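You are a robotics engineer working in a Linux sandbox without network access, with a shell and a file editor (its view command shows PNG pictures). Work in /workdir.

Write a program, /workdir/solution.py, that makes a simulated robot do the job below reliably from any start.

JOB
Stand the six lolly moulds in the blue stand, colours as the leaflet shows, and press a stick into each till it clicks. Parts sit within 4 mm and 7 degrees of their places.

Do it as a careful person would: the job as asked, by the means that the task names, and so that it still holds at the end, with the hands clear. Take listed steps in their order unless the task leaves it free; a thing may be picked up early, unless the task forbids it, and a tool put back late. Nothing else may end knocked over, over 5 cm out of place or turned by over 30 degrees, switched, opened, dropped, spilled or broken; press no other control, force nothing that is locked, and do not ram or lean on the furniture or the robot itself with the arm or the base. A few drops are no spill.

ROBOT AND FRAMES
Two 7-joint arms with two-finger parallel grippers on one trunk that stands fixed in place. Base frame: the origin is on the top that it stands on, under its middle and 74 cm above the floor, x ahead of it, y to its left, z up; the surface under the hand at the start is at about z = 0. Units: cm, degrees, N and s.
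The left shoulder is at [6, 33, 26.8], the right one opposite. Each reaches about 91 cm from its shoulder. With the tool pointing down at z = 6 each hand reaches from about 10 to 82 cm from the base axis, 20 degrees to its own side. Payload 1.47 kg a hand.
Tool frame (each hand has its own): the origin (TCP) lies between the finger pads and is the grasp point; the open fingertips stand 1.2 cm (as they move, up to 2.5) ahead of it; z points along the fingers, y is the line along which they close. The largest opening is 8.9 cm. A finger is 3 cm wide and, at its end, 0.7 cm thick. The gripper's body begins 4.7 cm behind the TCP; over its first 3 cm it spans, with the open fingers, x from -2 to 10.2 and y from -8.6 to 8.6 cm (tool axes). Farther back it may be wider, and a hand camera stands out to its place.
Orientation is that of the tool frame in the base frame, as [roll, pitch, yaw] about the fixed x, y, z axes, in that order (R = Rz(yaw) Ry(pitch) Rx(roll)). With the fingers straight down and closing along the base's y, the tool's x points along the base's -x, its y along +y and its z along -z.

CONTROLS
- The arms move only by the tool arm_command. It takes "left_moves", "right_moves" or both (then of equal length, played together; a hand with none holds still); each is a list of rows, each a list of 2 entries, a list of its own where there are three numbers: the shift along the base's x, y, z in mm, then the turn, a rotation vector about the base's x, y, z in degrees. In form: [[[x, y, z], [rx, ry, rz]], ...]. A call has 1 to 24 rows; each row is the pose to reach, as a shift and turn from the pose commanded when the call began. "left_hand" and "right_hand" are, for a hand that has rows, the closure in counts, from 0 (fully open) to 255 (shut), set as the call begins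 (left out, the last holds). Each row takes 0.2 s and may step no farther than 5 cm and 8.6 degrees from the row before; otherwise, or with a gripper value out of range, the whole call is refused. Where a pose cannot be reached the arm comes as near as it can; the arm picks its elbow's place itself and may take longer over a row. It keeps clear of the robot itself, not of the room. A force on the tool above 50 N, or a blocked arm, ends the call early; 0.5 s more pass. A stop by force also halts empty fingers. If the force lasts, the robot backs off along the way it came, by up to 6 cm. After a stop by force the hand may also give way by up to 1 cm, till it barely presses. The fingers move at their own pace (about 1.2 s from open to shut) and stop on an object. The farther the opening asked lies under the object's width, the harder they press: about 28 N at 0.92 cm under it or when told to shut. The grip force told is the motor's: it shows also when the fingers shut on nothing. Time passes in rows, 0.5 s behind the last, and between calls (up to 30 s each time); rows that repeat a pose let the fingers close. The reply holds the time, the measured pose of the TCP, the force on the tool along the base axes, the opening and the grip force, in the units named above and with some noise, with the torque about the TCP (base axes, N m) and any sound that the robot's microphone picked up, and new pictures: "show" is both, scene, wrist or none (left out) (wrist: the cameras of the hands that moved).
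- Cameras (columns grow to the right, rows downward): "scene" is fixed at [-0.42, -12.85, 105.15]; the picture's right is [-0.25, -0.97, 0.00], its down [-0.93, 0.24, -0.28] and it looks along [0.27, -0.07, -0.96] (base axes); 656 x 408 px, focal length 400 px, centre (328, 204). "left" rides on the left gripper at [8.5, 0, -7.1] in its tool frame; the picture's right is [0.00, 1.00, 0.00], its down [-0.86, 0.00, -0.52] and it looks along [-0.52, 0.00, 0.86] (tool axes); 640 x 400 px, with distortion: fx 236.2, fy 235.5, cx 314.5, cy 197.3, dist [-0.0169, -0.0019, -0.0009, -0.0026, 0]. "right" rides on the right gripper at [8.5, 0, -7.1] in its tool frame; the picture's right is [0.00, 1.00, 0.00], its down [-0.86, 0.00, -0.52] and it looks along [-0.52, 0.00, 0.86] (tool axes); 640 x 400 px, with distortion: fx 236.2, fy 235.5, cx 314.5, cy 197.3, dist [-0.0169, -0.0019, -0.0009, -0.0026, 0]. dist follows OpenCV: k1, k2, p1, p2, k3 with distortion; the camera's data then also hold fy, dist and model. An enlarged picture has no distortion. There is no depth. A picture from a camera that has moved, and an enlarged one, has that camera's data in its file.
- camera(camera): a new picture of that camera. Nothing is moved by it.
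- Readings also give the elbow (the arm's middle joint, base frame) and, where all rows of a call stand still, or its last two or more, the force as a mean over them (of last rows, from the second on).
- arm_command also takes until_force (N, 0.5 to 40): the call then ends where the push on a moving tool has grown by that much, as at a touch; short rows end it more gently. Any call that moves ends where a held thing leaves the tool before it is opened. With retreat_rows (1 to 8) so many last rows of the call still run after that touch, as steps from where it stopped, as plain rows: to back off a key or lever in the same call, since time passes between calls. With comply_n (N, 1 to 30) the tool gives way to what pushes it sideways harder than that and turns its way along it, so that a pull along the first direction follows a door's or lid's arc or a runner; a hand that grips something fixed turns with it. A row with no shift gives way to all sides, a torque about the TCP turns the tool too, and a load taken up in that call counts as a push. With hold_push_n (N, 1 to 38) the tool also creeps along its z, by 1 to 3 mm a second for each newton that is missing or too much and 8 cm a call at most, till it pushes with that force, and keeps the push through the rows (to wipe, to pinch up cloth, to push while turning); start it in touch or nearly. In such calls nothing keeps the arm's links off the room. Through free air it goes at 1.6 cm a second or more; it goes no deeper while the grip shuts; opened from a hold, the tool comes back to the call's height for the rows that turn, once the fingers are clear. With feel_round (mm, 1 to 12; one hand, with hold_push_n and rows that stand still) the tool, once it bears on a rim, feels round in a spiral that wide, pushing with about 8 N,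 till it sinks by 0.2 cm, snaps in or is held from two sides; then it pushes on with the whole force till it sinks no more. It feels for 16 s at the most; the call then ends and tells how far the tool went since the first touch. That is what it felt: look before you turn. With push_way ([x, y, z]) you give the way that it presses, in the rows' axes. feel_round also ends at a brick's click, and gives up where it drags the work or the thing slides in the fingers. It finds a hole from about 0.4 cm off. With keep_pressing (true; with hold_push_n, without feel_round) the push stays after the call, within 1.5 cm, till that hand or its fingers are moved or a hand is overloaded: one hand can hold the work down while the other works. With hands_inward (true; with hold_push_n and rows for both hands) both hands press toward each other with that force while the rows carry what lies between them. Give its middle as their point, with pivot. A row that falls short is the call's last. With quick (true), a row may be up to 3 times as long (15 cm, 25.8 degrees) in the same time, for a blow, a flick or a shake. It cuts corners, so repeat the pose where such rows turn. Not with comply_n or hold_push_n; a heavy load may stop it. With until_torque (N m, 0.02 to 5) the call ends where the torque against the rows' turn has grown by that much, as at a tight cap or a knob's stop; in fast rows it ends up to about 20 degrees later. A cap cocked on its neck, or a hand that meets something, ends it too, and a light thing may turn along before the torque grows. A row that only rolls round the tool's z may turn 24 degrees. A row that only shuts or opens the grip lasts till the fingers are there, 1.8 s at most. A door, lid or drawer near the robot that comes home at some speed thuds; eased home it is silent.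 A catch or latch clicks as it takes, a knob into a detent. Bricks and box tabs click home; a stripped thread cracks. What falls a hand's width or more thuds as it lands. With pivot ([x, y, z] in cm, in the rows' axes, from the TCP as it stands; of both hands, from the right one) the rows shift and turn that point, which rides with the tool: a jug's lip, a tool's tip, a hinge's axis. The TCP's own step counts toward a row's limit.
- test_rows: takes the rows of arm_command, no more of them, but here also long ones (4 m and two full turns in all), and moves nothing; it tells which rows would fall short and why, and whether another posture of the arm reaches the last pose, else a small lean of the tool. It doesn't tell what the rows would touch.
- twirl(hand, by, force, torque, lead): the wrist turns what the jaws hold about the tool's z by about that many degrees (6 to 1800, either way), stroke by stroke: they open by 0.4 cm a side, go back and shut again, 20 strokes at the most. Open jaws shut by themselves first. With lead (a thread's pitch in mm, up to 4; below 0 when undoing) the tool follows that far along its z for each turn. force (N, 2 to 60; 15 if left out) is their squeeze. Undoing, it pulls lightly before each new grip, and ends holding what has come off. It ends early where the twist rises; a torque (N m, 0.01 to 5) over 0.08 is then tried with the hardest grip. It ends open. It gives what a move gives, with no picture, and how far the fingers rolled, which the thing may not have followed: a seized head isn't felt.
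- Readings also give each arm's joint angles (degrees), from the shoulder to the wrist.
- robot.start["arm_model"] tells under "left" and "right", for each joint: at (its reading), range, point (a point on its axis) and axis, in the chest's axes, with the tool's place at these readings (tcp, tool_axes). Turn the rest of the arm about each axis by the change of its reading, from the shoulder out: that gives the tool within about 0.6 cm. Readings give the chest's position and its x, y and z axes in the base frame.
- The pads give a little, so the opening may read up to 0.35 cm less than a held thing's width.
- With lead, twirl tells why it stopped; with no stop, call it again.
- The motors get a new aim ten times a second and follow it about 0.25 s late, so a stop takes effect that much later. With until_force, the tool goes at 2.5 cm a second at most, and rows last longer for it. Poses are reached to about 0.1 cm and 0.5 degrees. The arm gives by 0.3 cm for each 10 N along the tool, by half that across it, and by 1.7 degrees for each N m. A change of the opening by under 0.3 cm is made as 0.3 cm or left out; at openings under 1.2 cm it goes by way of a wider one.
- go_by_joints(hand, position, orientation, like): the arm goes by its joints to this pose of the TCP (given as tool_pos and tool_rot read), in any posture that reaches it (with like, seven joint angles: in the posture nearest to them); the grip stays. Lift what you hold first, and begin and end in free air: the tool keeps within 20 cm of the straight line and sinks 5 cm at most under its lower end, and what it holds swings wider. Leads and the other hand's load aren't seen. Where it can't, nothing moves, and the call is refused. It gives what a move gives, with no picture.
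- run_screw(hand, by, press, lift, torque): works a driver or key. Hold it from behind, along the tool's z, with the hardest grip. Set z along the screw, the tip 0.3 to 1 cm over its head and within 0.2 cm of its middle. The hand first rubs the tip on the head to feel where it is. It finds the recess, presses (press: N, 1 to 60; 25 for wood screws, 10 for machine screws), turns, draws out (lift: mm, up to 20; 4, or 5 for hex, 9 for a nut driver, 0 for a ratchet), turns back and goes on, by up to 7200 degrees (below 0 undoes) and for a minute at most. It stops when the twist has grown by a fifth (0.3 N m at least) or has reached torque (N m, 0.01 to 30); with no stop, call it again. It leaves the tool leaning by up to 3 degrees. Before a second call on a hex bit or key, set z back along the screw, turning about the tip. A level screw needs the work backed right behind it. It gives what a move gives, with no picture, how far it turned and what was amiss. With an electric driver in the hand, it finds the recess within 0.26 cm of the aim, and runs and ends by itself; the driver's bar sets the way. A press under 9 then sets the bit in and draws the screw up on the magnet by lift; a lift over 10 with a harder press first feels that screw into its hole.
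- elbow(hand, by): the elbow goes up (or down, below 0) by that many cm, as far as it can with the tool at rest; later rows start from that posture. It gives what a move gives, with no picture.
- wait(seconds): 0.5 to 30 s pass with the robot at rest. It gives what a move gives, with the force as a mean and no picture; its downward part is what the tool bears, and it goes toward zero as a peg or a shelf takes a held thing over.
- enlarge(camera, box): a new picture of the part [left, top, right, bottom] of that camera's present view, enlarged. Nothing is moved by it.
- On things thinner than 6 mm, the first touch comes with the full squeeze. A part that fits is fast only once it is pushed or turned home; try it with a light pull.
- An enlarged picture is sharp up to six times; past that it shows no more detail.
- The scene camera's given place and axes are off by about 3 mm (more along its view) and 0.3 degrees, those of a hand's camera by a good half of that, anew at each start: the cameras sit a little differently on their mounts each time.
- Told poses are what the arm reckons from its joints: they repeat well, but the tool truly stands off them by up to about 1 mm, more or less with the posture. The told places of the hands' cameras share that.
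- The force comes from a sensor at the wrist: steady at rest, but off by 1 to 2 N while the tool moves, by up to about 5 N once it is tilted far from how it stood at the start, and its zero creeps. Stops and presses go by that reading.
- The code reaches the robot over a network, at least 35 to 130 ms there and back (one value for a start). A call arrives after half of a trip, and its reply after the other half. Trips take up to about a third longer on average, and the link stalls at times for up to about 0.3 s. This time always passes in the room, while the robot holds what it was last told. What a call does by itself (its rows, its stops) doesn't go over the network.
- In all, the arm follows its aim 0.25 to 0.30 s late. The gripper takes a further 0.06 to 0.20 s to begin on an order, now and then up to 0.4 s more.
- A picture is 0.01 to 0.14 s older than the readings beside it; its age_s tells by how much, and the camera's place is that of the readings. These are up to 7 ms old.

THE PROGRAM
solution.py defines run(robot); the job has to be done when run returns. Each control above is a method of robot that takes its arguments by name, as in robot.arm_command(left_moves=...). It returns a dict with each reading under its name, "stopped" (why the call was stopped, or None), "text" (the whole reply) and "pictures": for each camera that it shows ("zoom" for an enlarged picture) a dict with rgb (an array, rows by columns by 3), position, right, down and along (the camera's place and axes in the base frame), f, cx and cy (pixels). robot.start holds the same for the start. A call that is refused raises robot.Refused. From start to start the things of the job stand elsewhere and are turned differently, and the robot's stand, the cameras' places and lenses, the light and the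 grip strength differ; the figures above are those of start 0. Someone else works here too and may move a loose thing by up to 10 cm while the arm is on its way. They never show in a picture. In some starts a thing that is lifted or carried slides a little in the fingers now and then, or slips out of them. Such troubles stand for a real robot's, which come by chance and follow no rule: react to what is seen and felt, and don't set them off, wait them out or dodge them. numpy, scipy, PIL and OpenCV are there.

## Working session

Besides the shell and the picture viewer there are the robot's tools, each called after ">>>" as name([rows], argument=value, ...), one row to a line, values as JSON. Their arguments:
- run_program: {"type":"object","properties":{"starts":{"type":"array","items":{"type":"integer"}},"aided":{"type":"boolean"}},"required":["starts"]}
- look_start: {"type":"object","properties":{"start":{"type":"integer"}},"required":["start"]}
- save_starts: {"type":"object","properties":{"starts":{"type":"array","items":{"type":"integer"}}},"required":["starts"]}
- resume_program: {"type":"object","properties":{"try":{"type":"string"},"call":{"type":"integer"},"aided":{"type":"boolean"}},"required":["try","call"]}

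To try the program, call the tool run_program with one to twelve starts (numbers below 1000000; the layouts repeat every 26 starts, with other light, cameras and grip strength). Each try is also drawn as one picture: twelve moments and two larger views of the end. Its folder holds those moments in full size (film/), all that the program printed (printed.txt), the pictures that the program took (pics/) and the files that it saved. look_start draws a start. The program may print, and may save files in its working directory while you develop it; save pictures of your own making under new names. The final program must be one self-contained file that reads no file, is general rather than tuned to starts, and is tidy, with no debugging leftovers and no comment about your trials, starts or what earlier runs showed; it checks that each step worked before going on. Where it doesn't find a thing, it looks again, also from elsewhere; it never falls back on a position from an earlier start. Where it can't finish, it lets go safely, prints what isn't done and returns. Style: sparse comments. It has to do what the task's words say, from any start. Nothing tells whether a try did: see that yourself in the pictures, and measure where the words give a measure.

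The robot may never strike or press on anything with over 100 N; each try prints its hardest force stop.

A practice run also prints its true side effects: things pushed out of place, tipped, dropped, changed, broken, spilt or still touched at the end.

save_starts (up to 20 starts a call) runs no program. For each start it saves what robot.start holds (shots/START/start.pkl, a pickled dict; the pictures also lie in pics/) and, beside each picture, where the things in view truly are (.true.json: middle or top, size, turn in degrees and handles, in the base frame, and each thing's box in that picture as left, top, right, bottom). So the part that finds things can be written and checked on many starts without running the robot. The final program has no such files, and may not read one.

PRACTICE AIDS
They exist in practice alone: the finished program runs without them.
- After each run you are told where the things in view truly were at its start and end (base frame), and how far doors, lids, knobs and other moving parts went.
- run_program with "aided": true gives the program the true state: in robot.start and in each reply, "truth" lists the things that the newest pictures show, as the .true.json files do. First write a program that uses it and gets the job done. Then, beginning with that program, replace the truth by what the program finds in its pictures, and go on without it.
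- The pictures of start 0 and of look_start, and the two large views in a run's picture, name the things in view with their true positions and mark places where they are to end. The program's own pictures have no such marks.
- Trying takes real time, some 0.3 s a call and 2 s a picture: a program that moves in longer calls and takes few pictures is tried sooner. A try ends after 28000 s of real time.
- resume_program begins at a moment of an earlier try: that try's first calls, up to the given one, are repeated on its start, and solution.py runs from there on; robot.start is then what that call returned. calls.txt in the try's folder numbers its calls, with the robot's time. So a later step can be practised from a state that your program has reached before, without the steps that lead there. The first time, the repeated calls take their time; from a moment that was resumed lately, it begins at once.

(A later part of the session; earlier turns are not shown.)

```bash
cd /workdir && wc -l dev/p*.py && cat build.sh && python dev/mock.py "[14]" 0 v 2>&1 | tail -80
```

```text
  197 dev/p1_core.py
  249 dev/p2_see.py
  328 dev/p3_things.py
  182 dev/p4_scene.py
  250 dev/p5_arm.py
  595 dev/p6_job.py
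 1801 total
#!/bin/bash
# build.sh | build.sh final | build.sh "dict(mould=3,stick=0,p=.3,only='mould')"
cd /workdir; cat dev/p[0-9]*.py > solution.py; [ "$1" = final ] || cat dev/debug.py >> solution.py
if [ -n "$1" -a "$1" != final ]; then echo "SAB = $1" >> solution.py; cat dev/sabotage.py >> solution.py; fi
python -c "import solution" && wc -l solution.py
#64 closed left mould top [ 31.15  -2.18   7.66 -93.74 179.94] [ 65.   8. -11. 136.   2.  37. -41.]
#80 closed left mould top [ 20.27  -8.99   7.63 176.16 158.14] [ 77.   8.   0. 138. -39.  35. -74.]
#97 closed left mould top [ 31.39  -8.2    7.63 -19.86 179.95] [ 72.  16. -14. 125.   6.  40.  34.]
#117 closed right mould top [ 24.66   5.33   7.61  47.86 157.95] [-66. -36. 121. 114.  34.  75. -11.]
#134 closed right mould top [ 33.08   3.1    7.64  -7.   179.9 ] [ 52.  10.   1. 132.  -0.  38.  60.]
#151 closed right mould top [ 12.52  -6.72   7.12  98.13 157.86] [ 81.  -5.  -0. 150.  -8.  56. -12.]
#168 closed right stick top [ 21.66 -64.68  10.08 -86.88 178.83] [-40. -10. -25. 150.  -5.  40.  27.]
#186 closed right stick top [ 31.14 -49.05  10.06 -97.52 178.28] [-30. -20.  -2. 160.  -3.  41.  68.]
#203 closed right stick top [ 21.3  -57.17  10.08 -86.82 179.32] [-37. -26. -24. 163. -14.  42.  39.]
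#220 closed right stick top [ 21.02 -50.14  10.45 -87.35 158.62] [-28. -24. -31. 159.  -1.  61.  33.]
#239 closed right stick flange [ 34.7  -60.78   4.04 -97.52 176.34] [-26.   7. -17. 146.  -2.  25.  56.]
#249 closed left stick blade [ 34.13   1.51  14.15  -9.9  138.72] [ 97. -19. -56. 154.  58.  18. -27.]
#264 closed right stick top [ 32.42  -4.45  14.05  66.68 127.47] [  55.   -7.  -31.  150.   67.   55. -107.]
#286 closed right stick blade [ 16.51 -49.01   4.94 -16.75 154.74] [-36. -15.  -9. 166. -19.  53. -13.]
#297 closed left stick flange [ 30.61   1.56  11.26 143.39 140.27] [ 19. -11.  26. 156.  86.  31. 106.]
#311 closed right stick top [ 31.91  -1.62  21.87   3.7  124.86] [  1. -17.  23. 147.  72.  67. -14.]
14 0 ok [] calls 329 clock 579 ho 4 unw 7 cpu 21 stand [ 25. -29. -86.]
```

```bash
cd /workdir && cat dev/p1_core.py dev/p5_arm.py
```

```text
"""Stands six lolly moulds in the stand as the leaflet shows and clicks a stick into each.

Lengths are in cm and angles in degrees. Poses are 4x4 matrices in the base frame.
"""
import copy
import heapq
import itertools
import re
from collections import Counter
from contextlib import suppress
from dataclasses import dataclass, replace
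from functools import cache

import cv2
import numpy as np
from numpy.linalg import inv, norm
from scipy import ndimage
from scipy.spatial.transform import Rotation


class Setback(Exception):
    """A step did not work and may be tried again."""


# ---------------------------------------------------------------- geometry

def pose(axes=np.eye(3), at=(0, 0, 0)):
    m = np.eye(4)
    m[:3, :3], m[:3, 3] = axes, at
    return m


def shift(x=0.0, y=0.0, z=0.0):
    return pose(at=(x, y, z))


def turn(axis, angle):
    c, s = np.cos(np.radians(angle)), np.sin(np.radians(angle))
    i, j = {"x": (1, 2), "y": (2, 0), "z": (0, 1)}[axis]
    m = np.eye(4)
    m[i, i], m[i, j], m[j, i], m[j, j] = c, -s, s, c
    return m


def twist(step):
    return pose(Rotation.from_rotvec(step[3:]).as_matrix(), step[:3])


def apply(m, points):
    return np.asarray(points, float) @ m[:3, :3].T + m[:3, 3]


def unit(v):
    return np.asarray(v, float) / norm(v)


def frame(x, z, at=(0, 0, 0)):
    z = unit(z)
    y = unit(np.cross(z, x))
    return pose(np.column_stack([np.cross(y, z), y, z]), at)


def wrap(angle, period=360):
    return (angle + period / 2) % period - period / 2


def heading(v):
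    return np.degrees(np.arctan2(v[1], v[0]))


def ray(angle):
    return turn("z", angle)[:3, 0]


def tilt(m):
    return np.degrees(np.arccos(np.clip(m[2, 2], -1, 1)))


def gap(a, b):
    return norm(a[:3, 3] - b[:3, 3])


def angle_between(a, b):
    return np.degrees(np.arccos(np.clip((np.trace(a[:3, :3].T @ b[:3, :3]) - 1) / 2, -1, 1)))


def blend(a, b, t):
    way = Rotation.from_matrix(b[:3, :3] @ a[:3, :3].T).as_rotvec()
    return pose(Rotation.from_rotvec(way * t).as_matrix() @ a[:3, :3], a[:3, 3] + (b[:3, 3] - a[:3, 3]) * t)


def straight(start, goal, step=3.5):
    count = int(np.ceil(max(gap(start, goal) / step, angle_between(start, goal) / 7.5) - 0.02))
    return [blend(start, goal, k / count) for k in range(1, count + 1)]


def flat(x, y, yaw, z=0.0):
    return shift(x, y, z) @ turn("z", yaw)


DOWN = turn("x", 180)
HALF_TURN = turn("z", 180)


def nearer_flip(m, other):
    """The pose of a thing that looks the same after a half turn, whichever way is nearer the other."""
    return min(m, m @ HALF_TURN, key=lambda option: angle_between(option, other))


def outline(length, width, radius, z, per_corner=4):
    """A rectangle with rounded corners at height z."""
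    points = []
    for k, (sx, sy) in enumerate(((1, 1), (-1, 1), (-1, -1), (1, -1))):
        for a in np.radians(90 * k + np.linspace(0, 90, per_corner)):
            points.append((sx * (length / 2 - radius) + radius * np.cos(a),
                           sy * (width / 2 - radius) + radius * np.sin(a), z))
    return np.array(points)


def loft(*sections):
    return np.vstack([outline(*s) for s in sections])


def corners(box):
    return np.array(list(itertools.product(*np.reshape(box, (3, 2)))), float)


def lattice(box, pitch):
    axes = [np.linspace(a, b, int(np.ceil((b - a) / pitch)) + 1) for a, b in np.reshape(box, (3, 2))]
    return np.stack(np.meshgrid(*axes, indexing="ij"), -1).reshape(-1, 3)


def along_loop(loop, pitch):
    """Evenly spaced points on a closed polygon, with their directions."""
    edges = np.roll(loop, -1, 0) - loop
    lengths = np.maximum(norm(edges, axis=1), 1e-9)
    ends = np.cumsum(lengths)
    count = max(int(ends[-1] / pitch), 4)
    s = (np.arange(count) + 0.5) * ends[-1] / count
    k = np.searchsorted(ends, s)
    ways = edges[k] / lengths[k, None]
    return loop[k] + ways * (s - ends[k] + lengths[k])[:, None], ways


def cheapest(options, surcharge, priced=False):
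    """Yields the options of a (cost, option) list by total cost, working out only the surcharges needed."""
    heap = [(cost, n, False, option) for n, (cost, option) in enumerate(options) if cost < np.inf]
    heapq.heapify(heap)
    while heap:
        cost, n, complete, option = heapq.heappop(heap)
        if complete:
            yield (cost, option) if priced else option
        elif (more := surcharge(option)) < np.inf:
            heapq.heappush(heap, (cost + more, n, True, option))


# ---------------------------------------------------------------- the hand

OPEN = 8.9


def fingertip(width):
    """How far the fingertips stand ahead of the TCP at this opening."""
    return np.sqrt(5.47 ** 2 - (width / 2 - 0.9) ** 2) - 2.97


def hand_boxes(width):
    """The hand's half at y > 0, as boxes (x0, x1, y0, y1, z0, z1) in the tool frame."""
    w, t = width / 2, fingertip(width)
    elbow = 6.0 + 0.6 * w
    return np.array([
        (-1.6, 1.6, w, w + 0.72, t - 4.3, t),
        (-0.85, 0.85, w, w + 1.38, t - 4.3, t - 0.8),
        (-1.4, 1.4, w, w + 1.8, t - 5.2, t - 4.1),
        (-1.0, 1.0, w + 1.0, w + 3.2, t - 6.5, t - 4.9),
        (-1.4, 1.4, min(w, 1.8), max(w + 1.8, 3.2), -5.0, t - 4.6),
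        (-1.2, 1.2, w + 2.0, elbow, -9.0, t - 5.8),
        (-2.6, 2.6, 0, 5.2, -7.0, -4.6),
        (-3.9, 3.9, 0, 5.2, -26.0, -6.0),
        (-6.2, -3.0, 0, 2.2, -14.0, -7.4),
        (3.0, 10.4, 0, 2.2, -12.0, -5.6)])


def both_halves(boxes):
    """The corners of these boxes and of their mirror images."""
    return np.vstack([corners(box) * (1, side, 1) for box in boxes for side in (1, -1)])


def clearance(tool, boxes, cloud, limit=4.0, arriving=True):
    """How far a hand stays from these points, as it arrives along its own z or else just where it stands."""
    x, y, z = np.float32(apply(inv(tool), cloud).T)
    y = np.abs(y)
    x0, x1, y0, y1, z0, z1 = np.float32(boxes.T[..., None])
    near = (x > x0.min() - limit) & (x < x1.max() + limit) & (y < y1.max() + limit) & (z < z1.max() + limit)
    x, y, z = x[near], y[near], z[near]
    apart = np.maximum.reduce([x0 - x, x - x1, y0 - y, y - y1, z0 - 8 * arriving - z, z - z1])
    return float(apart.min(initial=limit))


# ---------------------------------------------------------------- the arms

LENS = frame((0, 1, 0), (-0.517, 0, 0.856), (8.5, 0, -7.1))
HOVER = shift(z=12)


def viewpoint(target, distance, yaw, lean):
    """The tool's pose whose camera looks back at the target from this side."""
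    eye = target + distance * (np.sin(np.radians(lean)) * ray(yaw) + (0, 0, np.cos(np.radians(lean))))
    return pose(at=eye) @ turn("z", yaw) @ turn("y", lean - 17) @ DOWN @ pose(at=-LENS[:3, 3])


class Linkage:
    """An arm's kinematics, for many postures at a time."""

    def __init__(self, model, chest):
        self.zero = np.array(model["at"], float)
        self.range = np.array(model["range"], float)
        self.axes = np.array([unit(chest[:3, :3] @ axis) for axis in model["axis"]])
        self.points = apply(chest, model["point"])
        self.tcp = chest @ frame(model["tool_axes"][0], model["tool_axes"][2], model["tcp"])
        self.shoulder = self.points[0, :2]
        self.spins = np.zeros((7, 4, 4))
        self.spins[:, :3, :3] = np.cross(np.eye(3), self.axes[:, None])
        self.spins[:, :3, 3] = np.cross(self.points, self.axes)

    def forward(self, joints):
        """The tool's poses, and the joints' axes and places."""
        angles = np.radians(joints - self.zero)[..., None, None]
        m = np.eye(4) + np.sin(angles) * self.spins + (1 - np.cos(angles)) * (self.spins @ self.spins)
        for k in range(1, 7):
            m[:, k] = m[:, k - 1] @ m[:, k]
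        axes, points = ((m[..., :3, :3] @ v[..., None])[..., 0] for v in (self.axes, self.points))
        return m[:, 6] @ self.tcp, axes, points + m[..., :3, 3]

    def solve(self, tools, joints, free=(1,) * 7):
        """Postures near the given ones that reach the poses; NaN where there is none."""
        joints = np.array(joints, float)
        for _ in range(12):
            now, axes, points = self.forward(joints)
            twists = np.cross(now[:, :3, :3], tools[:, :3, :3], axis=1).sum(2) / 2
            errors = np.hstack([(tools - now)[:, :3, 3] / 30, twists])
            if np.abs(errors).max() < 2e-4:
                break
            rates = np.dstack([np.cross(axes, now[:, None, :3, 3] - points) / 30, axes]) * np.reshape(free, (7, 1))
            steps = (rates @ np.linalg.solve(rates.swapaxes(1, 2) @ rates + 1e-3 * np.eye(6), errors[..., None]))[..., 0]
            joints += np.degrees(steps / np.maximum(2 * norm(steps, axis=1, keepdims=True), 1))
        return np.where(norm(errors, axis=1, keepdims=True) < 0.002, joints, np.nan)

    def upright(self, tools):
        """The postures with the elbow up that reach these poses."""
        out = tools[:, :2, 3] - 22 * tools[:, :2, 2] - self.shoulder
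        spin = tools[:, :2, 0] - tools[:, :2, 2] * (tools[:, 2, 0] / (tools[:, 2, 2] - 1.001))[:, None]
        seeds, way = np.tile([0.0, -25, 0, 130, 0, 65, 0], (len(tools), 1)), np.sign(self.axes[0, 2])
        seeds[:, 0], seeds[:, 6] = way * heading(out.T), way * (heading(out.T) - heading(spin.T))
        joints = self.solve(tools, seeds, (1, 1, 0, 1, 1, 1, 1))
        joints[:, 6] = wrap(joints[:, 6])
        return joints

    def track(self, tools, joints):
        """The postures on a way through these poses, or None if a joint would jump or come to its stop."""
        postures = [joints]
        for tool in tools:
            postures.append(self.solve(tool[None], postures[-1:])[0])
            margin = np.minimum(postures[-1] - self.range[:, 0], self.range[:, 1] - postures[-1])
            if not (margin.min() > 1.5 and np.abs(postures[-1] - postures[-2]).max() < 30):
                return None
        return np.array(postures)


class Arm:
    # the joint angles beyond which a posture counts as strained, and as out of the question
    EASY = np.array([(-100, 100), (-60, 45), (-90, 90), (75, 150), (-80, 80), (38, 125), (-100, 100)])
    LIMITS = np.array([(-150, 150), (-105, 95), (-170, 170), (47, 178), (-150, 150), (6, 165), (-166, 166)])

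    def __init__(self, robot, name, readings, scene):
        self.robot, self.name, self.readings, self.scene = robot, name, readings, scene
        self.side = 1 if name == "left" else -1
        chest = pose(np.transpose(readings["chest axes"]), readings["chest position"])
        self.linkage = Linkage(robot.start["arm_model"][name], chest)
        self.shoulder = self.linkage.shoulder
        self.aim = self.tool
        self.calibration = ()
        self.part = self.grasp = self.in_hand = None
        self.parked = self.clicked = False

    @property
    def tool(self):
        axes = Rotation.from_euler("xyz", self.readings[self.name + "_tool_rot"], degrees=True)
        return pose(axes.as_matrix(), self.readings[self.name + "_tool_pos"])

    @property
    def width(self):
        return self.readings[self.name + "_width"]

    @property
    def joints(self):
        return np.array(self.readings[self.name + "_joint angles"], float)

    def bearing(self, m):
        return heading(m[:2, 3] - self.shoulder)

    def radius(self, m):
        return norm(m[:2, 3] - self.shoulder)

    def polar(self, bearing, radius, height, lean=0, yaw=0):
        return flat(*(self.shoulder + radius * ray(bearing)[:2]), bearing + yaw, height) @ turn("y", -lean) @ DOWN

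    def headroom(self, postures):
        """How much nearer each posture could come to the leaflet, the wall or the other arm's shoulder."""
        tools, _, points = self.linkage.forward(postures)
        links = np.concatenate([points[:, 2:], (tools @ shift(z=-8))[:, None, :3, 3]], axis=1)
        apart = norm(links[..., :2] - self.shoulder * (1, -1), axis=2).min(1)
        return np.minimum(self.scene.headroom(points[:, 2:]), apart - 20.8)

    def strains(self, tools):
        """A cost for each pose, which grows near the joints' stops, a straight wrist or elbow, and the wall."""
        tools = np.reshape(tools, (-1, 4, 4))
        costs = np.full(len(tools), np.inf)
        near = norm(tools[:, :2, 3] - 22 * tools[:, :2, 2] - self.shoulder, axis=1) < 70
        if near.any():
            postures = self.linkage.upright(tools[near])
            beyond = ((postures[..., None] - self.EASY) / (self.LIMITS - self.EASY)).reshape(len(postures), -1)
            beyond = np.maximum(np.column_stack([beyond, 1 - self.headroom(postures) / 3]), 0)
            costs[near] = np.where((beyond < 1).all(1), 2 * (beyond ** 3).sum(1), np.inf)
        return costs

    def strains_up(self, tools):
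        """The same for a way up from each pose."""
        return np.maximum(self.strains(tools), self.strains(HOVER @ tools))

    def swing(self, start, goal, pull=0):
        """The poses of an even sweep of all joints, drawn towards the shoulder by so much."""
        a, b = self.linkage.solve(start[None], [self.joints]), self.linkage.upright(goal[None])
        if np.isnan(a + b).any():
            return []
        t = np.linspace(0, 1, 200)[:, None]
        t -= 0.06 * np.sin(2 * np.pi * t)
        tools = self.linkage.forward(a + (b - a) * t)[0]
        outward = tools[:, :2, 3] - self.shoulder
        tools[:, :2, 3] -= pull * np.sin(np.pi * t) * outward / norm(outward, axis=1, keepdims=True)
        steps = np.diff(tools, axis=0)
        pace = max(norm(steps[:, :3, 3], axis=1).max() / (3.8 if self.part else 4.7),
                   np.degrees(norm(steps[:, :3, :3], axis=(1, 2)).max() / 2 ** 0.5) / 8.0, 1 / 199)
        return [*tools[199:0:-max(int(1 / pace), 1)][:0:-1], goal]

    def manages(self, poses):
        """Whether the arm gets through the poses within its stops and with its links clear of the room."""
        postures = self.linkage.track(poses, self.joints)
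        if postures is None:
            return False
        room = self.headroom(postures)
        return room.min() > min(0, room[0] - 0.5)

    def reaches(self, poses):
        some = poses[::-1][::len(poses) // 24 + 1][::-1]
        return "fall short" not in self.robot.test_rows(**self.moves(some))["text"]

    def unwind(self, is_clear):
        """Brings a shoulder that has wound up back to the upright posture, if there is room for that."""
        tool = self.tool
        goal = self.linkage.upright(tool[None])[0]
        if abs(self.joints[2]) < 30 or np.isnan(goal).any():
            return
        postures = np.linspace(self.joints, goal, 7)
        if self.headroom(postures)[1:].min() > 0 and all(map(is_clear, self.linkage.forward(postures)[0])):
            angles = Rotation.from_matrix(tool[:3, :3]).as_euler("xyz", degrees=True)
            with suppress(self.robot.Refused):
                self.readings.update(self.robot.go_by_joints(
                    hand=self.name, position=tool[:3, 3].tolist(), orientation=angles.tolist(), like=goal.tolist()))
            self.aim = self.tool

    def moves(self, poses):
        rows, last = [], np.zeros(3)
        for m in poses:
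            short = Rotation.from_matrix(m[:3, :3] @ self.aim[:3, :3].T).as_rotvec(degrees=True)
            last = min(short, short * (1 - 360 / max(norm(short), 1e-9)), key=lambda way: norm(way - last))
            rows.append([(10 * (m[:3, 3] - self.aim[:3, 3])).tolist(), last.tolist()])
        return {self.name + "_moves": rows}

    def play(self, poses, width=None, loaded=False, **options):
        """Moves through the poses. Returns why it stopped early, or None."""
        if width is not None:
            options[self.name + "_hand"] = int(np.clip(round(255 * (1 - width / 8.95)), 0, 255))
        self.parked = False
        for first in range(0, len(poses), 21):
            part = poses[first:first + 21]
            reply = self.robot.arm_command(**self.moves(part), **options)
            self.readings.update(reply)
            self.clicked |= bool(re.search(r"heard:.*(snap|click)", reply["text"]))
            short = not loaded and (gap(part[-1], self.tool) > 0.6 or angle_between(part[-1], self.tool) > 3)
            if reply["stopped"] or short:
                self.aim = self.tool
                if self.part and not self.holds():
                    return f"the {self.part.name} has left the hand"
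                return reply["stopped"] or "the arm fell short"
            self.aim = part[-1] if loaded else blend(part[-1], self.tool, 0.3)
        return None

    def follow(self, poses, **options):
        if reason := self.play(poses, **options):
            raise Setback(reason)

    def line(self, goal, step=3.5, **options):
        return self.play(straight(self.aim, goal, step), **options)

    def grip(self, width):
        self.play([self.aim], width=width, loaded=True)

    def grips(self):
        return self.readings[self.name + "_finger_force"] > 4 and self.width > 0.15

    def holds(self):
        return self.part is not None and self.grips() and self.width > self.grasp.width - 0.78

    def load(self):
        """The held part where it is now."""
        if self.part:
            self.part.pose = self.tool @ self.in_hand
        return [self.part] if self.part else []

    def bulk(self, width):
        boxes = hand_boxes(max(width, self.width))
        if self.part:
            points = apply(self.in_hand, np.vstack(self.part.hulls))
            low, high = points.min(0), points.max(0)
            boxes = np.vstack([boxes, (low[0], high[0], 0, max(high[1], -low[1]), low[2], high[2])])
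        return boxes

    def look(self, points=None, margin=0.0):
        """A view of these points and a margin round them, or else of everything."""
        lens = self.robot.start["pictures"][self.name]
        size = np.array(lens["rgb"].shape[1::-1])
        low, high = (0, 0), size
        if points is not None:
            local = apply(inv(self.tool @ LENS), points)
            uv = np.vstack([lens["f"] * (local[:, :2] + d) / np.maximum(local[:, 2:], 1) for d in (margin, -margin)])
            uv += lens["cx"], lens["cy"]
            low = np.clip(uv.min(0), 0, size - 110)
            high = np.clip(uv.max(0), low + 110, size)
        reply = self.robot.enlarge(camera=self.name, box=[int(v) for v in (*low, *high)])
        return View(reply["pictures"]["zoom"], self.tool, self.width, *self.calibration)

    def calibrate(self, views):
        """Learns the camera's errors from wide views, and returns these views set right."""
        raw = [View(*view.source) for view in views or [self.look()]]
        self.calibration = colour_cast(raw), mount_error(raw)
        return [View(*view.source, *self.calibration) for view in raw]
```

```bash
cd /workdir && cat dev/p6_job.py
```

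```text
# ---------------------------------------------------------------- the job

# bearing, radius, height, lean and yaw of the tool for a look across the table
FIRST_LOOKS = {"left": [(-45, 30, 40, 12, 15), (-45, 34, 38, 52, 0)],
               "right": [(-40, 34, 39, 15, 30), (0, 34, 39, 50, 0), (35, 40, 39, 50, -10), (45, 40, 39, 15, -35)]}
FURTHER_LOOKS = {"left": [(-20, 22, 40, 25, 40), (-60, 30, 40, 0, -60)],
                 "right": [(-75, 30, 39, 25, 0), (-20, 30, 39, 0, 110), (20, 26, 39, 30, 0), (60, 34, 39, 0, -120)]}
BACK_OFF = shift(z=-9)


def crowding(room):
    """The cost of so little room beside the hand."""
    return np.inf if room < -0.25 else 2 * max(0.8 - room, 0) + 10 * max(0.3 - room, 0)


def clusters(spots):
    while spots:
        group = spots[:1]
        for _ in range(3):
            group = [s for s in spots if norm((s - np.mean(group, 0))[:2]) < 24]
        spots = [s for s in spots if not any(s is g for g in group)]
        yield group


def takes(held, width, options, then=()):
    """Yields (cost, grasp), best first, for the options that a hand at this pose on a part leaves to the other.

    Where grasps are given that are to come then, it has to leave room for one of these in turn.
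    """
    def apart(a, b):
        return np.degrees(np.arccos(np.clip(a[:3, 2] @ b[:3, 2], -1, 1)))

    def surcharge(grasp):
        boxes = hand_boxes(grasp.opening)
        room = clearance(grasp.pose, boxes, cloud, 2.0)
        if room > 0.3 and then:
            room = min(room, max((clearance(grasp.pose, boxes, hand, 2.0) for last, hand in later
                                  if 70 < apart(grasp.pose, last.pose) < 122), default=0))
        return max(1.5 - room, 0) if room > 0.3 else np.inf

    cloud = np.vstack([Hand(held, w).cloud for w in (width, width + 1.7)])
    later = [(last, Hand(last.pose, last.opening).cloud) for last in then]
    return cheapest([(cost + abs(apart(g.pose, held) - 95) / 40, g) for g, cost in options.items()
                     if 58 < apart(g.pose, held) < 128], surcharge, priced=True)


class Job:
    def __init__(self, robot):
        readings = dict(robot.start)
        self.scene = Scene()
        self.arms = [Arm(robot, name, readings, self.scene) for name in ("left", "right")]
        self.troubles = (Setback, robot.Refused)
        self.steps = [(kind, k) for kind in (Mould, Stick) for k in range(6)]
        self.flavours = {}
        self.stale = set()
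        self.leads = {Mould: [], Stick: []}
        self.misses = []
        self.snags = Counter()
        self.finishes = {}
        self.snapped = set()
        self.fumbles = 0

    def other(self, arm):
        return self.arms[arm is self.arms[0]]

    def todo(self):
        return [(kind, k) for kind, k in self.steps if k not in self.scene.done[kind]]

    # ---- getting about

    def obstacles(self, *skip):
        return np.vstack([thing.cloud for thing in self.scene.things(*skip)])

    def route(self, arm, goal, width=0.0, onward=None):
        """A clear way to the goal from which the arm can also go straight onward, or None."""
        other = self.other(arm)
        cloud = np.vstack([self.obstacles()] + [t.cloud for t in [Hand(other.tool, other.width), *other.load()]])
        boxes = arm.bulk(width)
        floor = both_halves(boxes)

        def room(m):
            return min(clearance(m, boxes, cloud, arriving=False), apply(m, floor)[:, 2].min() - 1)

        def is_clear(m):
            return room(m) > min(margin, first - 0.3 + gap(m, arm.aim) / 5, last - 0.3 + gap(m, goal) / 5)

        if (last := room(goal)) < 0.3 or arm.strains(goal)[0] == np.inf:
            return None
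        arm.unwind(lambda m: room(m) > 1.5)
        first, refusals = room(arm.aim), 0
        beyond = [] if onward is None else straight(goal, onward, 2.5)
        for margin, height, pull in itertools.product((2.5, 1.1), (0, 19, 23, 27, 33, 40), (0, 8, 16, -8)):
            a, b = (shift(z=max(height - m[2, 3], 0)) @ m for m in (arm.aim, goal))
            sweep = arm.swing(a, b, pull)
            path = straight(arm.aim, a) + sweep + straight(b, goal)
            if sweep and all(map(is_clear, path)) and arm.manages(path + beyond):
                if arm.reaches(path + beyond):
                    return path
                if (refusals := refusals + 1) == 3:
                    break
        return None

    def travel(self, arm, goals, width=None, onward=None):
        """Goes to the first of the goals that there is a way to, and tells whether there was one."""
        for goal in goals:
            if path := self.route(arm, goal, width or 0.0, onward):
                arm.follow(path, width=width)
                return True
        return False

    def park(self, arm):
        if not arm.parked:
            bearings, radius = ((25, 0, -15, -35), 22) if arm.side > 0 else ((-60, -35, -80, -10), 30)
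            arm.parked = self.travel(arm, (arm.polar(bearing, radius, 39) for bearing in bearings))

    # ---- looking

    def sweep(self, looks):
        views = {}
        for arm in self.arms:
            if self.scene.leaflet:
                self.park(self.other(arm))
            views[arm] = [arm.look() for look in looks[arm.name] if self.travel(arm, [arm.polar(*look)], OPEN)]
            if arm.side > 0 and not self.scene.leaflet:
                self.travel(arm, [arm.polar(-15, 20, 40)])
        return views

    def survey(self):
        scene = self.scene
        for arm in self.arms:
            high = shift(z=max(38 - arm.aim[2, 3], 0)) @ arm.aim
            near = pose(high[:3, :3], arm.polar(arm.bearing(high), 28, high[2, 3])[:3, 3])
            arm.play(straight(arm.aim, high) + straight(high, near), width=OPEN)
        views = [view for arm, own in self.sweep(FIRST_LOOKS).items() for view in arm.calibrate(own)]
        if not scene.find_fixtures(views):
            views += sum(self.sweep(FURTHER_LOOKS).values(), [])
            if not scene.find_fixtures(views):
                raise Setback("the leaflet or the stand is not to be seen")
        self.read_leaflet()
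        for kind in (Mould, Stick):
            self.leads[kind] = scene.spots(kind, views)
            self.search(kind)
        if not scene.learn_flavours():
            raise Setback("three pairs of moulds are not to be seen")

    def read_leaflet(self):
        """Learns which colour each step sets and which column it ends in."""
        leaflet, arm = self.scene.leaflet, self.arms[1]
        for aside, radius in ((0, 32), (15, 28), (-15, 28), (0, 22)):
            if not self.travel(arm, [arm.polar(arm.bearing(leaflet.pose) + aside, radius, 38, 50, -aside)], OPEN):
                continue
            view = arm.look(apply(leaflet.pose, Leaflet.loops[0]))
            clear = refine(leaflet, [view], [], (0.5, 0.5, 0.2, 0.5, 0.5, 1.5), (0.6, 0.4, 0.3)) > 0.3
            spots = apply(leaflet.pose, np.vstack([Leaflet.step_icons, Leaflet.finished_row]))
            if clear and view.sees(spots).all():
                hues = np.reshape([hue([view], spot + lattice(slab(0.5, 0.5, 0, 0), 0.25)) for spot in spots], (2, 3))
                if np.diff(np.sort(hues)).min() > 10 and np.abs(np.diff(np.sort(hues), axis=0)).max() < 20:
                    by_step, by_column = hues.argsort().argsort().tolist()
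                    self.flavours = {k: by_column[k % 3] for k in range(6)}
                    self.steps[:6] = [(Mould, by_column.index(f) + row) for f in by_step for row in (0, 3)]
                    return
        raise Setback("the leaflet cannot be read")

    def look_around(self, area, sides):
        """Close views of an area from several sides."""
        box = corners((*area, 1, 8))
        middle, views = pose(at=box.mean(0)), []
        for arm in sorted(self.arms, key=lambda a: a.radius(middle) + 18 * (a.side > 0)):
            self.park(self.other(arm))
            for yaw, lean in sides[::-1 if arm.joints[6] * arm.side > 0 else 1]:
                tries = (34, 0, lean), (38, 25, lean), (38, -25, lean), (38, 0, -lean / 2 - 5)
                goals = (viewpoint(middle[:3, 3], far, arm.bearing(middle) + yaw + d, slant) for far, d, slant in tries)
                if self.travel(arm, goals, OPEN):
                    views.append(arm.look(box))
            if len(views) > 1:
                break
        return views

    def search(self, kind):
        """Finds the parts of a kind that aren't in place yet, starting where they were last seen."""
        scene = self.scene
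        spots = [part.middle for part in scene.loose[kind]] + self.leads[kind]
        for looks in (FIRST_LOOKS, FURTHER_LOOKS, None):
            for group in clusters(spots):
                if views := self.look_around(around(group, 7), kind.sides):
                    scene.follow_fixtures(kind, views, group)
                    scene.find_parts(kind, views, around(group, 12))
            if looks is None or not scene.missing(kind):
                break
            views = sum(self.sweep(looks).values(), [])
            scene.follow_stand(views)
            spots = scene.spots(kind, views)
        self.leads[kind] = []
        self.stale.discard(kind)

    def fit_held(self, arm, view, cover=()):
        """Measures how the part sits in the hand."""
        if not arm.holds():
            raise Setback(f"the {arm.part.name} has left the hand")
        part, = arm.load()
        things = self.scene.things() + list(cover)
        evidence = Evidence([view], type(part), cover)
        spread = (0.6, 0.12, 0.6) + ((1.5, 12, 2) if arm.grasp.site == "top" else (8, 15, 8))
        pivot = shift(z=1.3)
        slides = [pivot @ turn("y", a) @ inv(pivot) @ shift(x, 0, z)
                  for a, x, z in itertools.product((0, 20, -20, 45, -45), (0, 1, -1), (0, 1.2))]
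        for group in (slides[:1], slides):
            guesses = [type(part)(arm.tool @ slide @ arm.in_hand) for slide in group]
            for guess in guesses:
                guess.agreement = refine(guess, [view], things, spread, (0.6, 0.35, 0.2, 0.1, 0.07), arm.tool[:3, :3])
            best = max(guesses, key=lambda g: g.agreement * evidence.support(g))
            if best.agreement > 0.38:
                break
        if best.agreement < 0.2 or evidence.support(best) < 1.5:
            raise Setback(f"the {part.name} is not to be seen in the hand")
        arm.in_hand = inv(arm.tool) @ best.pose
        arm.load()

    # ---- picking up

    def pick_options(self, parts):
        """Yields (arm, part, grasp) for taking one of the parts, best first."""
        scene, options, clouds = self.scene, [], {}
        for part in parts:
            cloud = self.obstacles(part)
            clouds[part] = cloud[norm(cloud[:, :2] - part.middle[:2], axis=1) < 32]
            raised = np.vstack([part.cloud[::5] + (0, 0, z) for z in (1, 2, 3.5, 5)])
            buried = sum(other.distance(raised).min() < -0.1 for other in scene.loose[type(part)] if other is not part)
            grasps = [g for g in part.grasps() if part.pose[2, :3] @ g.pose[:3, 2] < -0.55]
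            tools = part.pose @ np.reshape([g.pose for g in grasps], (-1, 4, 4))
            costs = np.array([g.cost + (180 - tilt(m)) / 25 for g, m in zip(grasps, tools)])
            costs += 4 * buried
            for miss in self.misses:
                costs += 2.5 * ((norm((tools - miss)[:, :3, 3], axis=1) < 2) & (tools[:, :3, 0] @ miss[:3, 0] > 0.8))
            for arm in self.arms:
                for grasp, cost in zip(grasps, costs + arm.strains_up(tools) + 0.3 * arm.parked):
                    options.append((cost + min(self.finishes[arm].get(grasp, 5), 5), (arm, part, grasp)))
        for arm, part, grasp in cheapest(options, lambda o: crowding(self.room(o[1], o[2], clouds[o[1]]))):
            if (grasp in self.finishes[arm] or part.stands_from(grasp)
                    or self.next_grasps(arm, type(part), grasp.settled, grasp.width, 1)):
                yield arm, part, grasp

    def room(self, part, grasp, cloud):
        tool = part.pose @ grasp.pose
        shut, wide = hand_boxes(grasp.width), hand_boxes(grasp.opening)
        tips, body = apply(tool, both_halves([*shut[:2], *wide[:2]])), apply(tool, both_halves(wide[2:]))
        above = min(3 * (tips[:, 2].min() - self.scene.floor(tips)) - 0.1, body[:, 2].min() - 1.2)
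        return min(clearance(tool, wide, cloud, 1.0), above)

    def seize(self, parts):
        """Closes a hand on one of the parts and returns that arm."""
        tried = []
        for arm, part, grasp in itertools.islice(self.pick_options(parts), 150):
            tool = part.pose @ grasp.pose
            if any(a is arm and gap(m, tool) < 2 and angle_between(m, tool) < 12 for a, m in tried):
                continue
            self.park(self.other(arm))
            routes = (self.route(arm, tool @ shift(z=-back), grasp.opening, tool) for back in (8, 13))
            if path := next(filter(None, routes), None):
                break
            tried.append((arm, tool))
        else:
            raise Setback(f"there is no way to take a {parts[0].name}")
        arm.follow(path, width=grasp.opening)
        if not self.scene.follow_part(part, arm.look(part.cloud, 6)):
            self.misses.append(tool)
            raise Setback(f"the {part.name} no longer lies as it did")
        cloud, finishes = self.obstacles(part), self.finishes[arm]
        alike = [g for g in part.grasps() if g.site == grasp.site and (g in finishes) == (grasp in finishes)
                 and g.pose[:3, 2] @ grasp.pose[:3, 2] > 0.95 and g.pose[:3, 0] @ grasp.pose[:3, 0] > 0.9]
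        costs = [g.cost + finishes.get(g, 0) + angle_between(g.pose, grasp.pose) / 30 for g in alike]
        costs += arm.strains([part.pose @ g.pose for g in alike])
        grasp = next(cheapest(zip(costs, alike), lambda g: crowding(self.room(part, g, cloud))), None)
        if grasp is None:
            self.misses.append(tool)
            raise Setback(f"there is no room for the fingers at the {part.name}")
        self.close_on(arm, part, grasp, gap(arm.aim, part.pose @ grasp.pose))
        self.scene.loose[type(part)].remove(part)
        return arm

    def close_on(self, arm, part, grasp, back):
        tool = part.pose @ grasp.pose
        ready = tool @ shift(z=-back)
        arm.follow(straight(arm.aim, ready, 1.0) + [ready], width=grasp.opening)
        if arm.line(tool, 0.5, until_force=6):
            if gap(arm.tool, tool) > 0.4:
                self.misses.append(tool)
                arm.line(ready)
                raise Setback(f"the fingers met something on their way to the {part.name}")
            arm.line(arm.aim @ shift(z=-0.15))
        arm.grip(grasp.width - part.pinch)
        arm.part, arm.grasp, arm.in_hand = part, grasp, inv(arm.tool) @ tool @ inv(grasp.settled)
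        if not arm.holds() or arm.width > grasp.width + 0.4:
            self.misses.append(tool)
            self.release(arm)
            raise Setback(f"the fingers missed the {part.name}")

    def lift(self, arm):
        free, up = (shift(z=z) @ arm.aim for z in (1.5, max(12 - arm.load()[0].lowest, 7)))
        arm.follow(straight(arm.aim, free, 0.5) + straight(free, up, 1.5))

    def release(self, arm):
        arm.grip(max(arm.grasp.opening, arm.width + 1.2))
        arm.part = None
        free = arm.aim @ shift(z=-3)
        arm.play(straight(arm.aim, free, 1.0) + straight(free, arm.aim @ BACK_OFF))

    # ---- from hand to hand

    def next_grasps(self, giver, kind, held, width, count):
        """The best (cost, grasp) for the other hand: those that finish the step, else those that lead there."""
        own, others = ({g: g.cost + cost for g, cost in self.finishes[arm].items()} for arm in (giver, self.other(giver)))
        standing = {g: g.cost + 4 for g in kind.grasps() if kind.stands_from(g)}
        found = list(itertools.islice(takes(held, width, standing | others), count))
        if len(found) < count:
            finishes = own or others
            between = {g: g.cost + 4 for g in kind.grasps() if g.site in ("body", "flange", "blade") and g.square}
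            then = sorted(finishes, key=finishes.get)[:4]
            found += itertools.islice(takes(held, width, between, then), count - len(found))
        return found

    def meetings(self, giver, grasp):
        """Poses of the held part, with their costs, in which both hands reach it, leaning towards each other."""
        hands = {giver: inv(giver.in_hand), self.other(giver): grasp.pose}
        left, right = (hands[arm] for arm in self.arms)
        own = inv(frame(right[:3, 2] - left[:3, 2], right[:3, 2] + left[:3, 2], (left[:3, 3] + right[:3, 3]) / 2))
        places, costs = [], []
        for x, y, z, yaw, lean in itertools.product((25, 32, 39), (-14, -7, 0, 7, 14), (13, 21),
                                                    (0, 22, -22, 44, -44), (0, 22, -22)):
            places.append(flat(x, y, yaw, z) @ turn("y", lean) @ turn("z", 90) @ DOWN @ own)
            costs.append(abs(x - 32) / 30 + abs(y) / 30 + (z - 13) / 12 + abs(yaw) / 80 + abs(lean) / 80
                         + max(22 - norm((x, y) - self.scene.stand.pose[:2, 3]), 0) / 10)
        for arm, hand in hands.items():
            costs += np.maximum(*(arm.strains(np.array(places) @ m) for m in (hand, hand @ BACK_OFF)))
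        return zip(costs, places)

    def hand_over(self, giver):
        """Passes the part to the other hand. Returns the arm that then holds it."""
        taker, part, cloud = self.other(giver), giver.part, self.obstacles()
        self.park(taker)

        def surcharge(plan):
            grasp, place = plan
            rooms = (clearance(place @ inv(giver.in_hand), giver.bulk(6.0), cloud),
                     clearance(place @ grasp.pose, hand_boxes(grasp.opening), cloud))
            return 0 if min(rooms) > 3 else np.inf

        grasps = self.next_grasps(giver, type(part), inv(giver.in_hand), giver.width, 16)
        plans = [(cost + more, (grasp, place)) for more, grasp in grasps for cost, place in self.meetings(giver, grasp)]
        for grasp, place in itertools.islice(cheapest(plans, surcharge), 0, 60, 4):
            goal = place @ inv(giver.in_hand)
            if self.travel(giver, [goal], onward=goal @ BACK_OFF):
                tool = giver.load()[0].pose @ grasp.pose
                if self.travel(taker, [tool @ BACK_OFF], grasp.opening, tool):
                    break
        else:
            raise Setback(f"there is no way to hand the {part.name} over")
        hand = Hand(giver.tool, giver.width)
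        self.fit_held(giver, taker.look(part.cloud, 2.5), [hand])
        now = part.pose @ grasp.pose
        if gap(now, tool) > 2.5 or clearance(now, hand_boxes(grasp.opening), hand.cloud) < 0.2:
            return giver
        self.close_on(taker, part, grasp, gap(taker.aim, now))
        self.release(giver)
        self.park(giver)
        return taker

    def pass_on(self, arm, suits):
        """Passes the part to and fro till the way that an arm holds it suits. Returns that arm."""
        for _ in range(6):
            if not suits(arm):
                arm = self.hand_over(arm)
        return arm

    # ---- putting in place

    def placings(self, arm, kind, k, grasps):
        """The (cost, grasp, tool's pose) with which the arm can put a part so held into seat k, best first."""
        seat = self.scene.seat(kind, k)
        cloud = np.vstack([t.cloud for t in self.scene.things() if norm((t.pose - seat)[:2, 3]) > 2])
        cloud = cloud[norm(cloud[:, :2] - seat[:2, 3], axis=1) < 25]
        ways = [(g, seat @ m @ g.settled) for g in grasps if g.site == "top" for m in (np.eye(4), HALF_TURN)]
        tools = np.reshape([tool for _, tool in ways], (-1, 4, 4))
        found = [(strain + crowding(clearance(tool, hand_boxes(grasp.opening), cloud, 1.0) - 0.3), grasp, tool)
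                 for (grasp, tool), strain in zip(ways, arm.strains_up(tools)) if strain < np.inf]
        found = [(cost + 2 * self.snags[arm, kind, k], grasp, tool) for cost, grasp, tool in found if cost < 10]
        return sorted(found, key=lambda way: way[0])

    def ways_in(self, arm, k):
        return self.placings(arm, type(arm.part), k, [replace(arm.grasp, settled=inv(arm.in_hand))])

    def aim_at(self, arm, k):
        """Hovers over seat k and returns the tool's pose that puts the held part there."""
        scene, part = self.scene, arm.part
        kind = type(part)
        for _ in range(4):
            seat = scene.seat(kind, k)
            ways = sorted(self.ways_in(arm, k), key=lambda way: way[0] + angle_between(way[2], arm.aim) / 400)
            if not any(self.travel(arm, [HOVER @ tool], onward=tool) for _, _, tool in ways):
                self.snags[arm, kind, k] += 1
                raise Setback(f"there is no way to put the {part.name} in")
            view = arm.look(np.vstack([scene.stand.cloud, arm.load()[0].cloud, seat[:3, 3]]), 1)
            self.fit_held(arm, view)
            if not scene.follow_stand([view], [part]):
                arm.line(shift(z=10) @ arm.aim)
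                if not scene.follow_stand([arm.look()], arm.load()):
                    raise Setback("the stand is not where it was")
            elif gap(seat, scene.seat(kind, k)) < 1.5 and angle_between(nearer_flip(seat, part.pose), part.pose) < 8:
                seat = scene.seat(kind, k)
                if kind is Stick:
                    if not (mould := scene.seen_in_seat(Mould, k, view, [part])):
                        raise Setback("the mould is not to be seen in its socket")
                    seat = mould.pose @ Stick.seat
                return nearer_flip(seat, part.pose) @ inv(arm.in_hand)
        raise Setback(f"the {part.name} does not stay in line with its place")

    def insert(self, arm, k):
        kind = type(arm.part)
        for aside in (0, 0, 0.2, -0.2):
            goal = self.aim_at(arm, k) @ shift(aside)
            above = shift(z=arm.aim[2, 3] - goal[2, 3]) @ goal
            arm.follow(straight(arm.aim, above, 1.0) + straight(above, shift(z=kind.depth + 2.5) @ goal, 1.5))
            if not arm.line(shift(z=0.8) @ goal, 0.42, until_force=5):
                arm.line(shift(z=-0.8) @ goal, 0.08, until_force=4, loaded=True)
            if not arm.clicked and (abs(arm.tool[2, 3] - goal[2, 3]) > kind.short or not arm.holds()):
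                self.fit_held(arm, arm.look(arm.load()[0].cloud, 2.5))
            height = (arm.load()[0].pose - self.scene.seat(kind, k))[2, 3]
            if arm.clicked or -0.7 < height < kind.short:
                return
            arm.line(above, 1.5)
        raise Setback(f"the {kind.name} does not go in")

    def press(self, arm):
        """Pushes ever harder till the stick clicks. Between the pushes it is let go, to settle in the opening."""
        poised = arm.aim
        for n, force in enumerate((13, 24, 32, 39)):
            if n and not arm.clicked:
                arm.grip(arm.grasp.opening)
                arm.line(shift(z=min(arm.aim[2, 3] - poised[2, 3], 0)) @ poised)
                arm.grip(0)
            if not arm.clicked:
                arm.line(shift(z=-2.0) @ arm.aim, 0.1, until_force=force, loaded=True)
        self.release(arm)
        if not arm.clicked:
            raise Setback("the stick did not click")

    def confirm(self, arm, kind, k):
        scene = self.scene
        view = arm.look(np.vstack([scene.stand.cloud, kind(scene.seat(kind, k)).cloud]), 1)
        scene.follow_stand([view], [kind(scene.seat(kind, k))])
        if not scene.seen_in_seat(kind, k, view):
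            raise Setback(f"the {kind.name} is not to be seen in its place")
        scene.done[kind].add(k)

    def put_down(self, arm):
        """Sets what the hand holds on a bare patch within reach of both arms."""
        part, cloud = arm.part, self.obstacles()
        self.park(self.other(arm))
        tool = pose(inv(arm.in_hand)[:3, :3]) if part.stands_from(arm.grasp) else DOWN
        height = max(-apply(tool @ arm.in_hand, np.vstack(part.hulls))[:, 2].min(), fingertip(arm.width))
        low = cloud[cloud[:, 2] < 20][::5, :2]
        goals, costs = [], []
        for x, y in itertools.product(range(14, 50, 3), range(-21, 22, 3)):
            cost = max(10 - norm(low - (x, y), axis=1).min(), 0) + max(a.radius(shift(x, y)) for a in self.arms) / 15
            goals += [flat(x, y, yaw, height) @ tool for yaw in range(0, 360, 90)]
            costs += [cost] * 4
        for index in np.argsort(costs + arm.strains_up(goals))[:40]:
            if self.travel(arm, [HOVER @ goals[index]], onward=goals[index]):
                break
        if not arm.line(shift(z=height + 2 - arm.aim[2, 3]) @ arm.aim, 0.6, until_force=5):
            arm.line(shift(z=-3) @ arm.aim, 0.15, until_force=3, loaded=True)
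        self.leads[type(part)].append(arm.load()[0].middle)
        self.stale.add(type(part))
        self.release(arm)

    # ---- the whole

    def fits(self, part, k):
        return isinstance(part, Stick) or self.scene.flavour(part) == self.flavours[k]

    def at_home(self, part, k):
        """Whether a part stands in seat k as it should, though a stick may still need pressing."""
        return self.fits(part, k) and self.scene.sits(part, k, 3 if isinstance(part, Stick) else 1)

    def strays(self):
        """The parts of one kind that lie on the stand where they don't belong."""
        for parts in self.scene.loose.values():
            if found := [p for p in parts if self.scene.on_stand(p) and not any(self.at_home(p, k) for k in range(6))]:
                return found
        return []

    def clear_stand(self):
        """Moves a stray part to the table. If that keeps failing, the nearest bare mould goes first to make room."""
        scene, parts = self.scene, self.strays()
        self.stale.add(type(parts[0]))
        bare = {k: parts[0].distance(Mould(scene.seat(Mould, k)).cloud).min()
                for k in scene.done[Mould] - scene.done[Stick]}
        if self.fumbles > 1 and min(bare.values(), default=np.inf) < 4:
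            k = min(bare, key=bare.get)
            parts = [scene.unseat(k, self.flavours[k])]
            self.stale.add(Mould)
            self.fumbles = 0
        self.fumbles += 1
        kind = type(parts[0])
        finishes = {g: 0 for g in kind.grasps() if kind is Stick or kind.stands_from(g)}
        self.finishes = dict.fromkeys(self.arms, finishes)
        arm = self.seize(parts)
        self.lift(arm)
        self.put_down(self.pass_on(arm, lambda holder: holder.grasp in finishes))
        self.fumbles = 0

    def do_step(self, kind, k):
        """Fills seat k, or else puts a part down where it is easier to take for that."""
        scene = self.scene
        there = [p for p in scene.loose[kind] if self.at_home(p, k)]
        if there and (kind is Mould or k in self.snapped):
            scene.loose[kind].remove(there[0])
            scene.done[kind].add(k)
            return
        parts = there or [p for p in scene.loose[kind]
                          if self.fits(p, k) and not any(self.at_home(p, j) for j in range(6))]
        if not parts:
            raise Setback(f"no {kind.name} for this place is to be seen")
        self.finishes = {arm: {grasp: cost for cost, grasp, _ in self.placings(arm, kind, k, kind.grasps())[::-1]}
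                         for arm in self.arms}
        for arm in self.arms:
            arm.clicked = False
        arm = self.seize(parts)
        if not there:
            self.lift(arm)
            arm = self.pass_on(arm, lambda holder: kind.stands_from(holder.grasp) or self.ways_in(holder, k))
            if not self.ways_in(arm, k):
                self.put_down(arm)
                return
            self.insert(arm, k)
        self.leads[kind].append(scene.seat(kind, k)[:3, 3])
        if kind is Stick:
            self.press(arm)
            self.snapped.add(k)
        else:
            self.release(arm)
        self.confirm(arm, kind, k)
        self.leads[kind].pop()

    def let_go(self):
        for arm in self.arms:
            if arm.part:
                arm.grip(None)
                if arm.grips():
                    self.put_down(arm)
                else:
                    self.leads[type(arm.part)].append(arm.load()[0].middle)
                    arm.part = None

    def attempt(self, action, *details, times=1):
        """Tells whether the action went through."""
        for _ in range(times):
            try:
                action(*details)
                return True
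            except self.troubles as trouble:
                print(f"Setback: {trouble}.")
        return False

    def work(self):
        failures, clearings = Counter(), 0
        while sum(failures.values()) < 32:
            steps = [(kind, k) for kind, k in self.todo()
                     if failures[kind, k] < 10 and (kind is Mould or k in self.scene.done[Mould])]
            if not steps:
                break
            for kind in (Mould, Stick):
                if kind in self.stale:
                    self.attempt(self.search, kind)
            if clearings < 16 and self.strays():
                clearings += 1
                self.attempt(self.clear_stand)
            else:
                kind, k = min(steps, key=lambda step: (step[0] is Stick, failures[step] // 5))
                if not self.attempt(self.do_step, kind, k):
                    self.stale.add(kind)
                failures[kind, k] += k not in self.scene.done[kind]
            self.attempt(self.let_go, times=3)


def run(robot):
    job = Job(robot)
    if job.attempt(job.survey, times=2):
        job.work()
    for arm in job.arms:
        job.attempt(job.park, arm, times=2)
    for kind, k in job.todo():
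        print(f"Not done: the {kind.name} in the {('back', 'front')[k // 3]} row, {('left', 'middle', 'right')[k % 3]}.")
```

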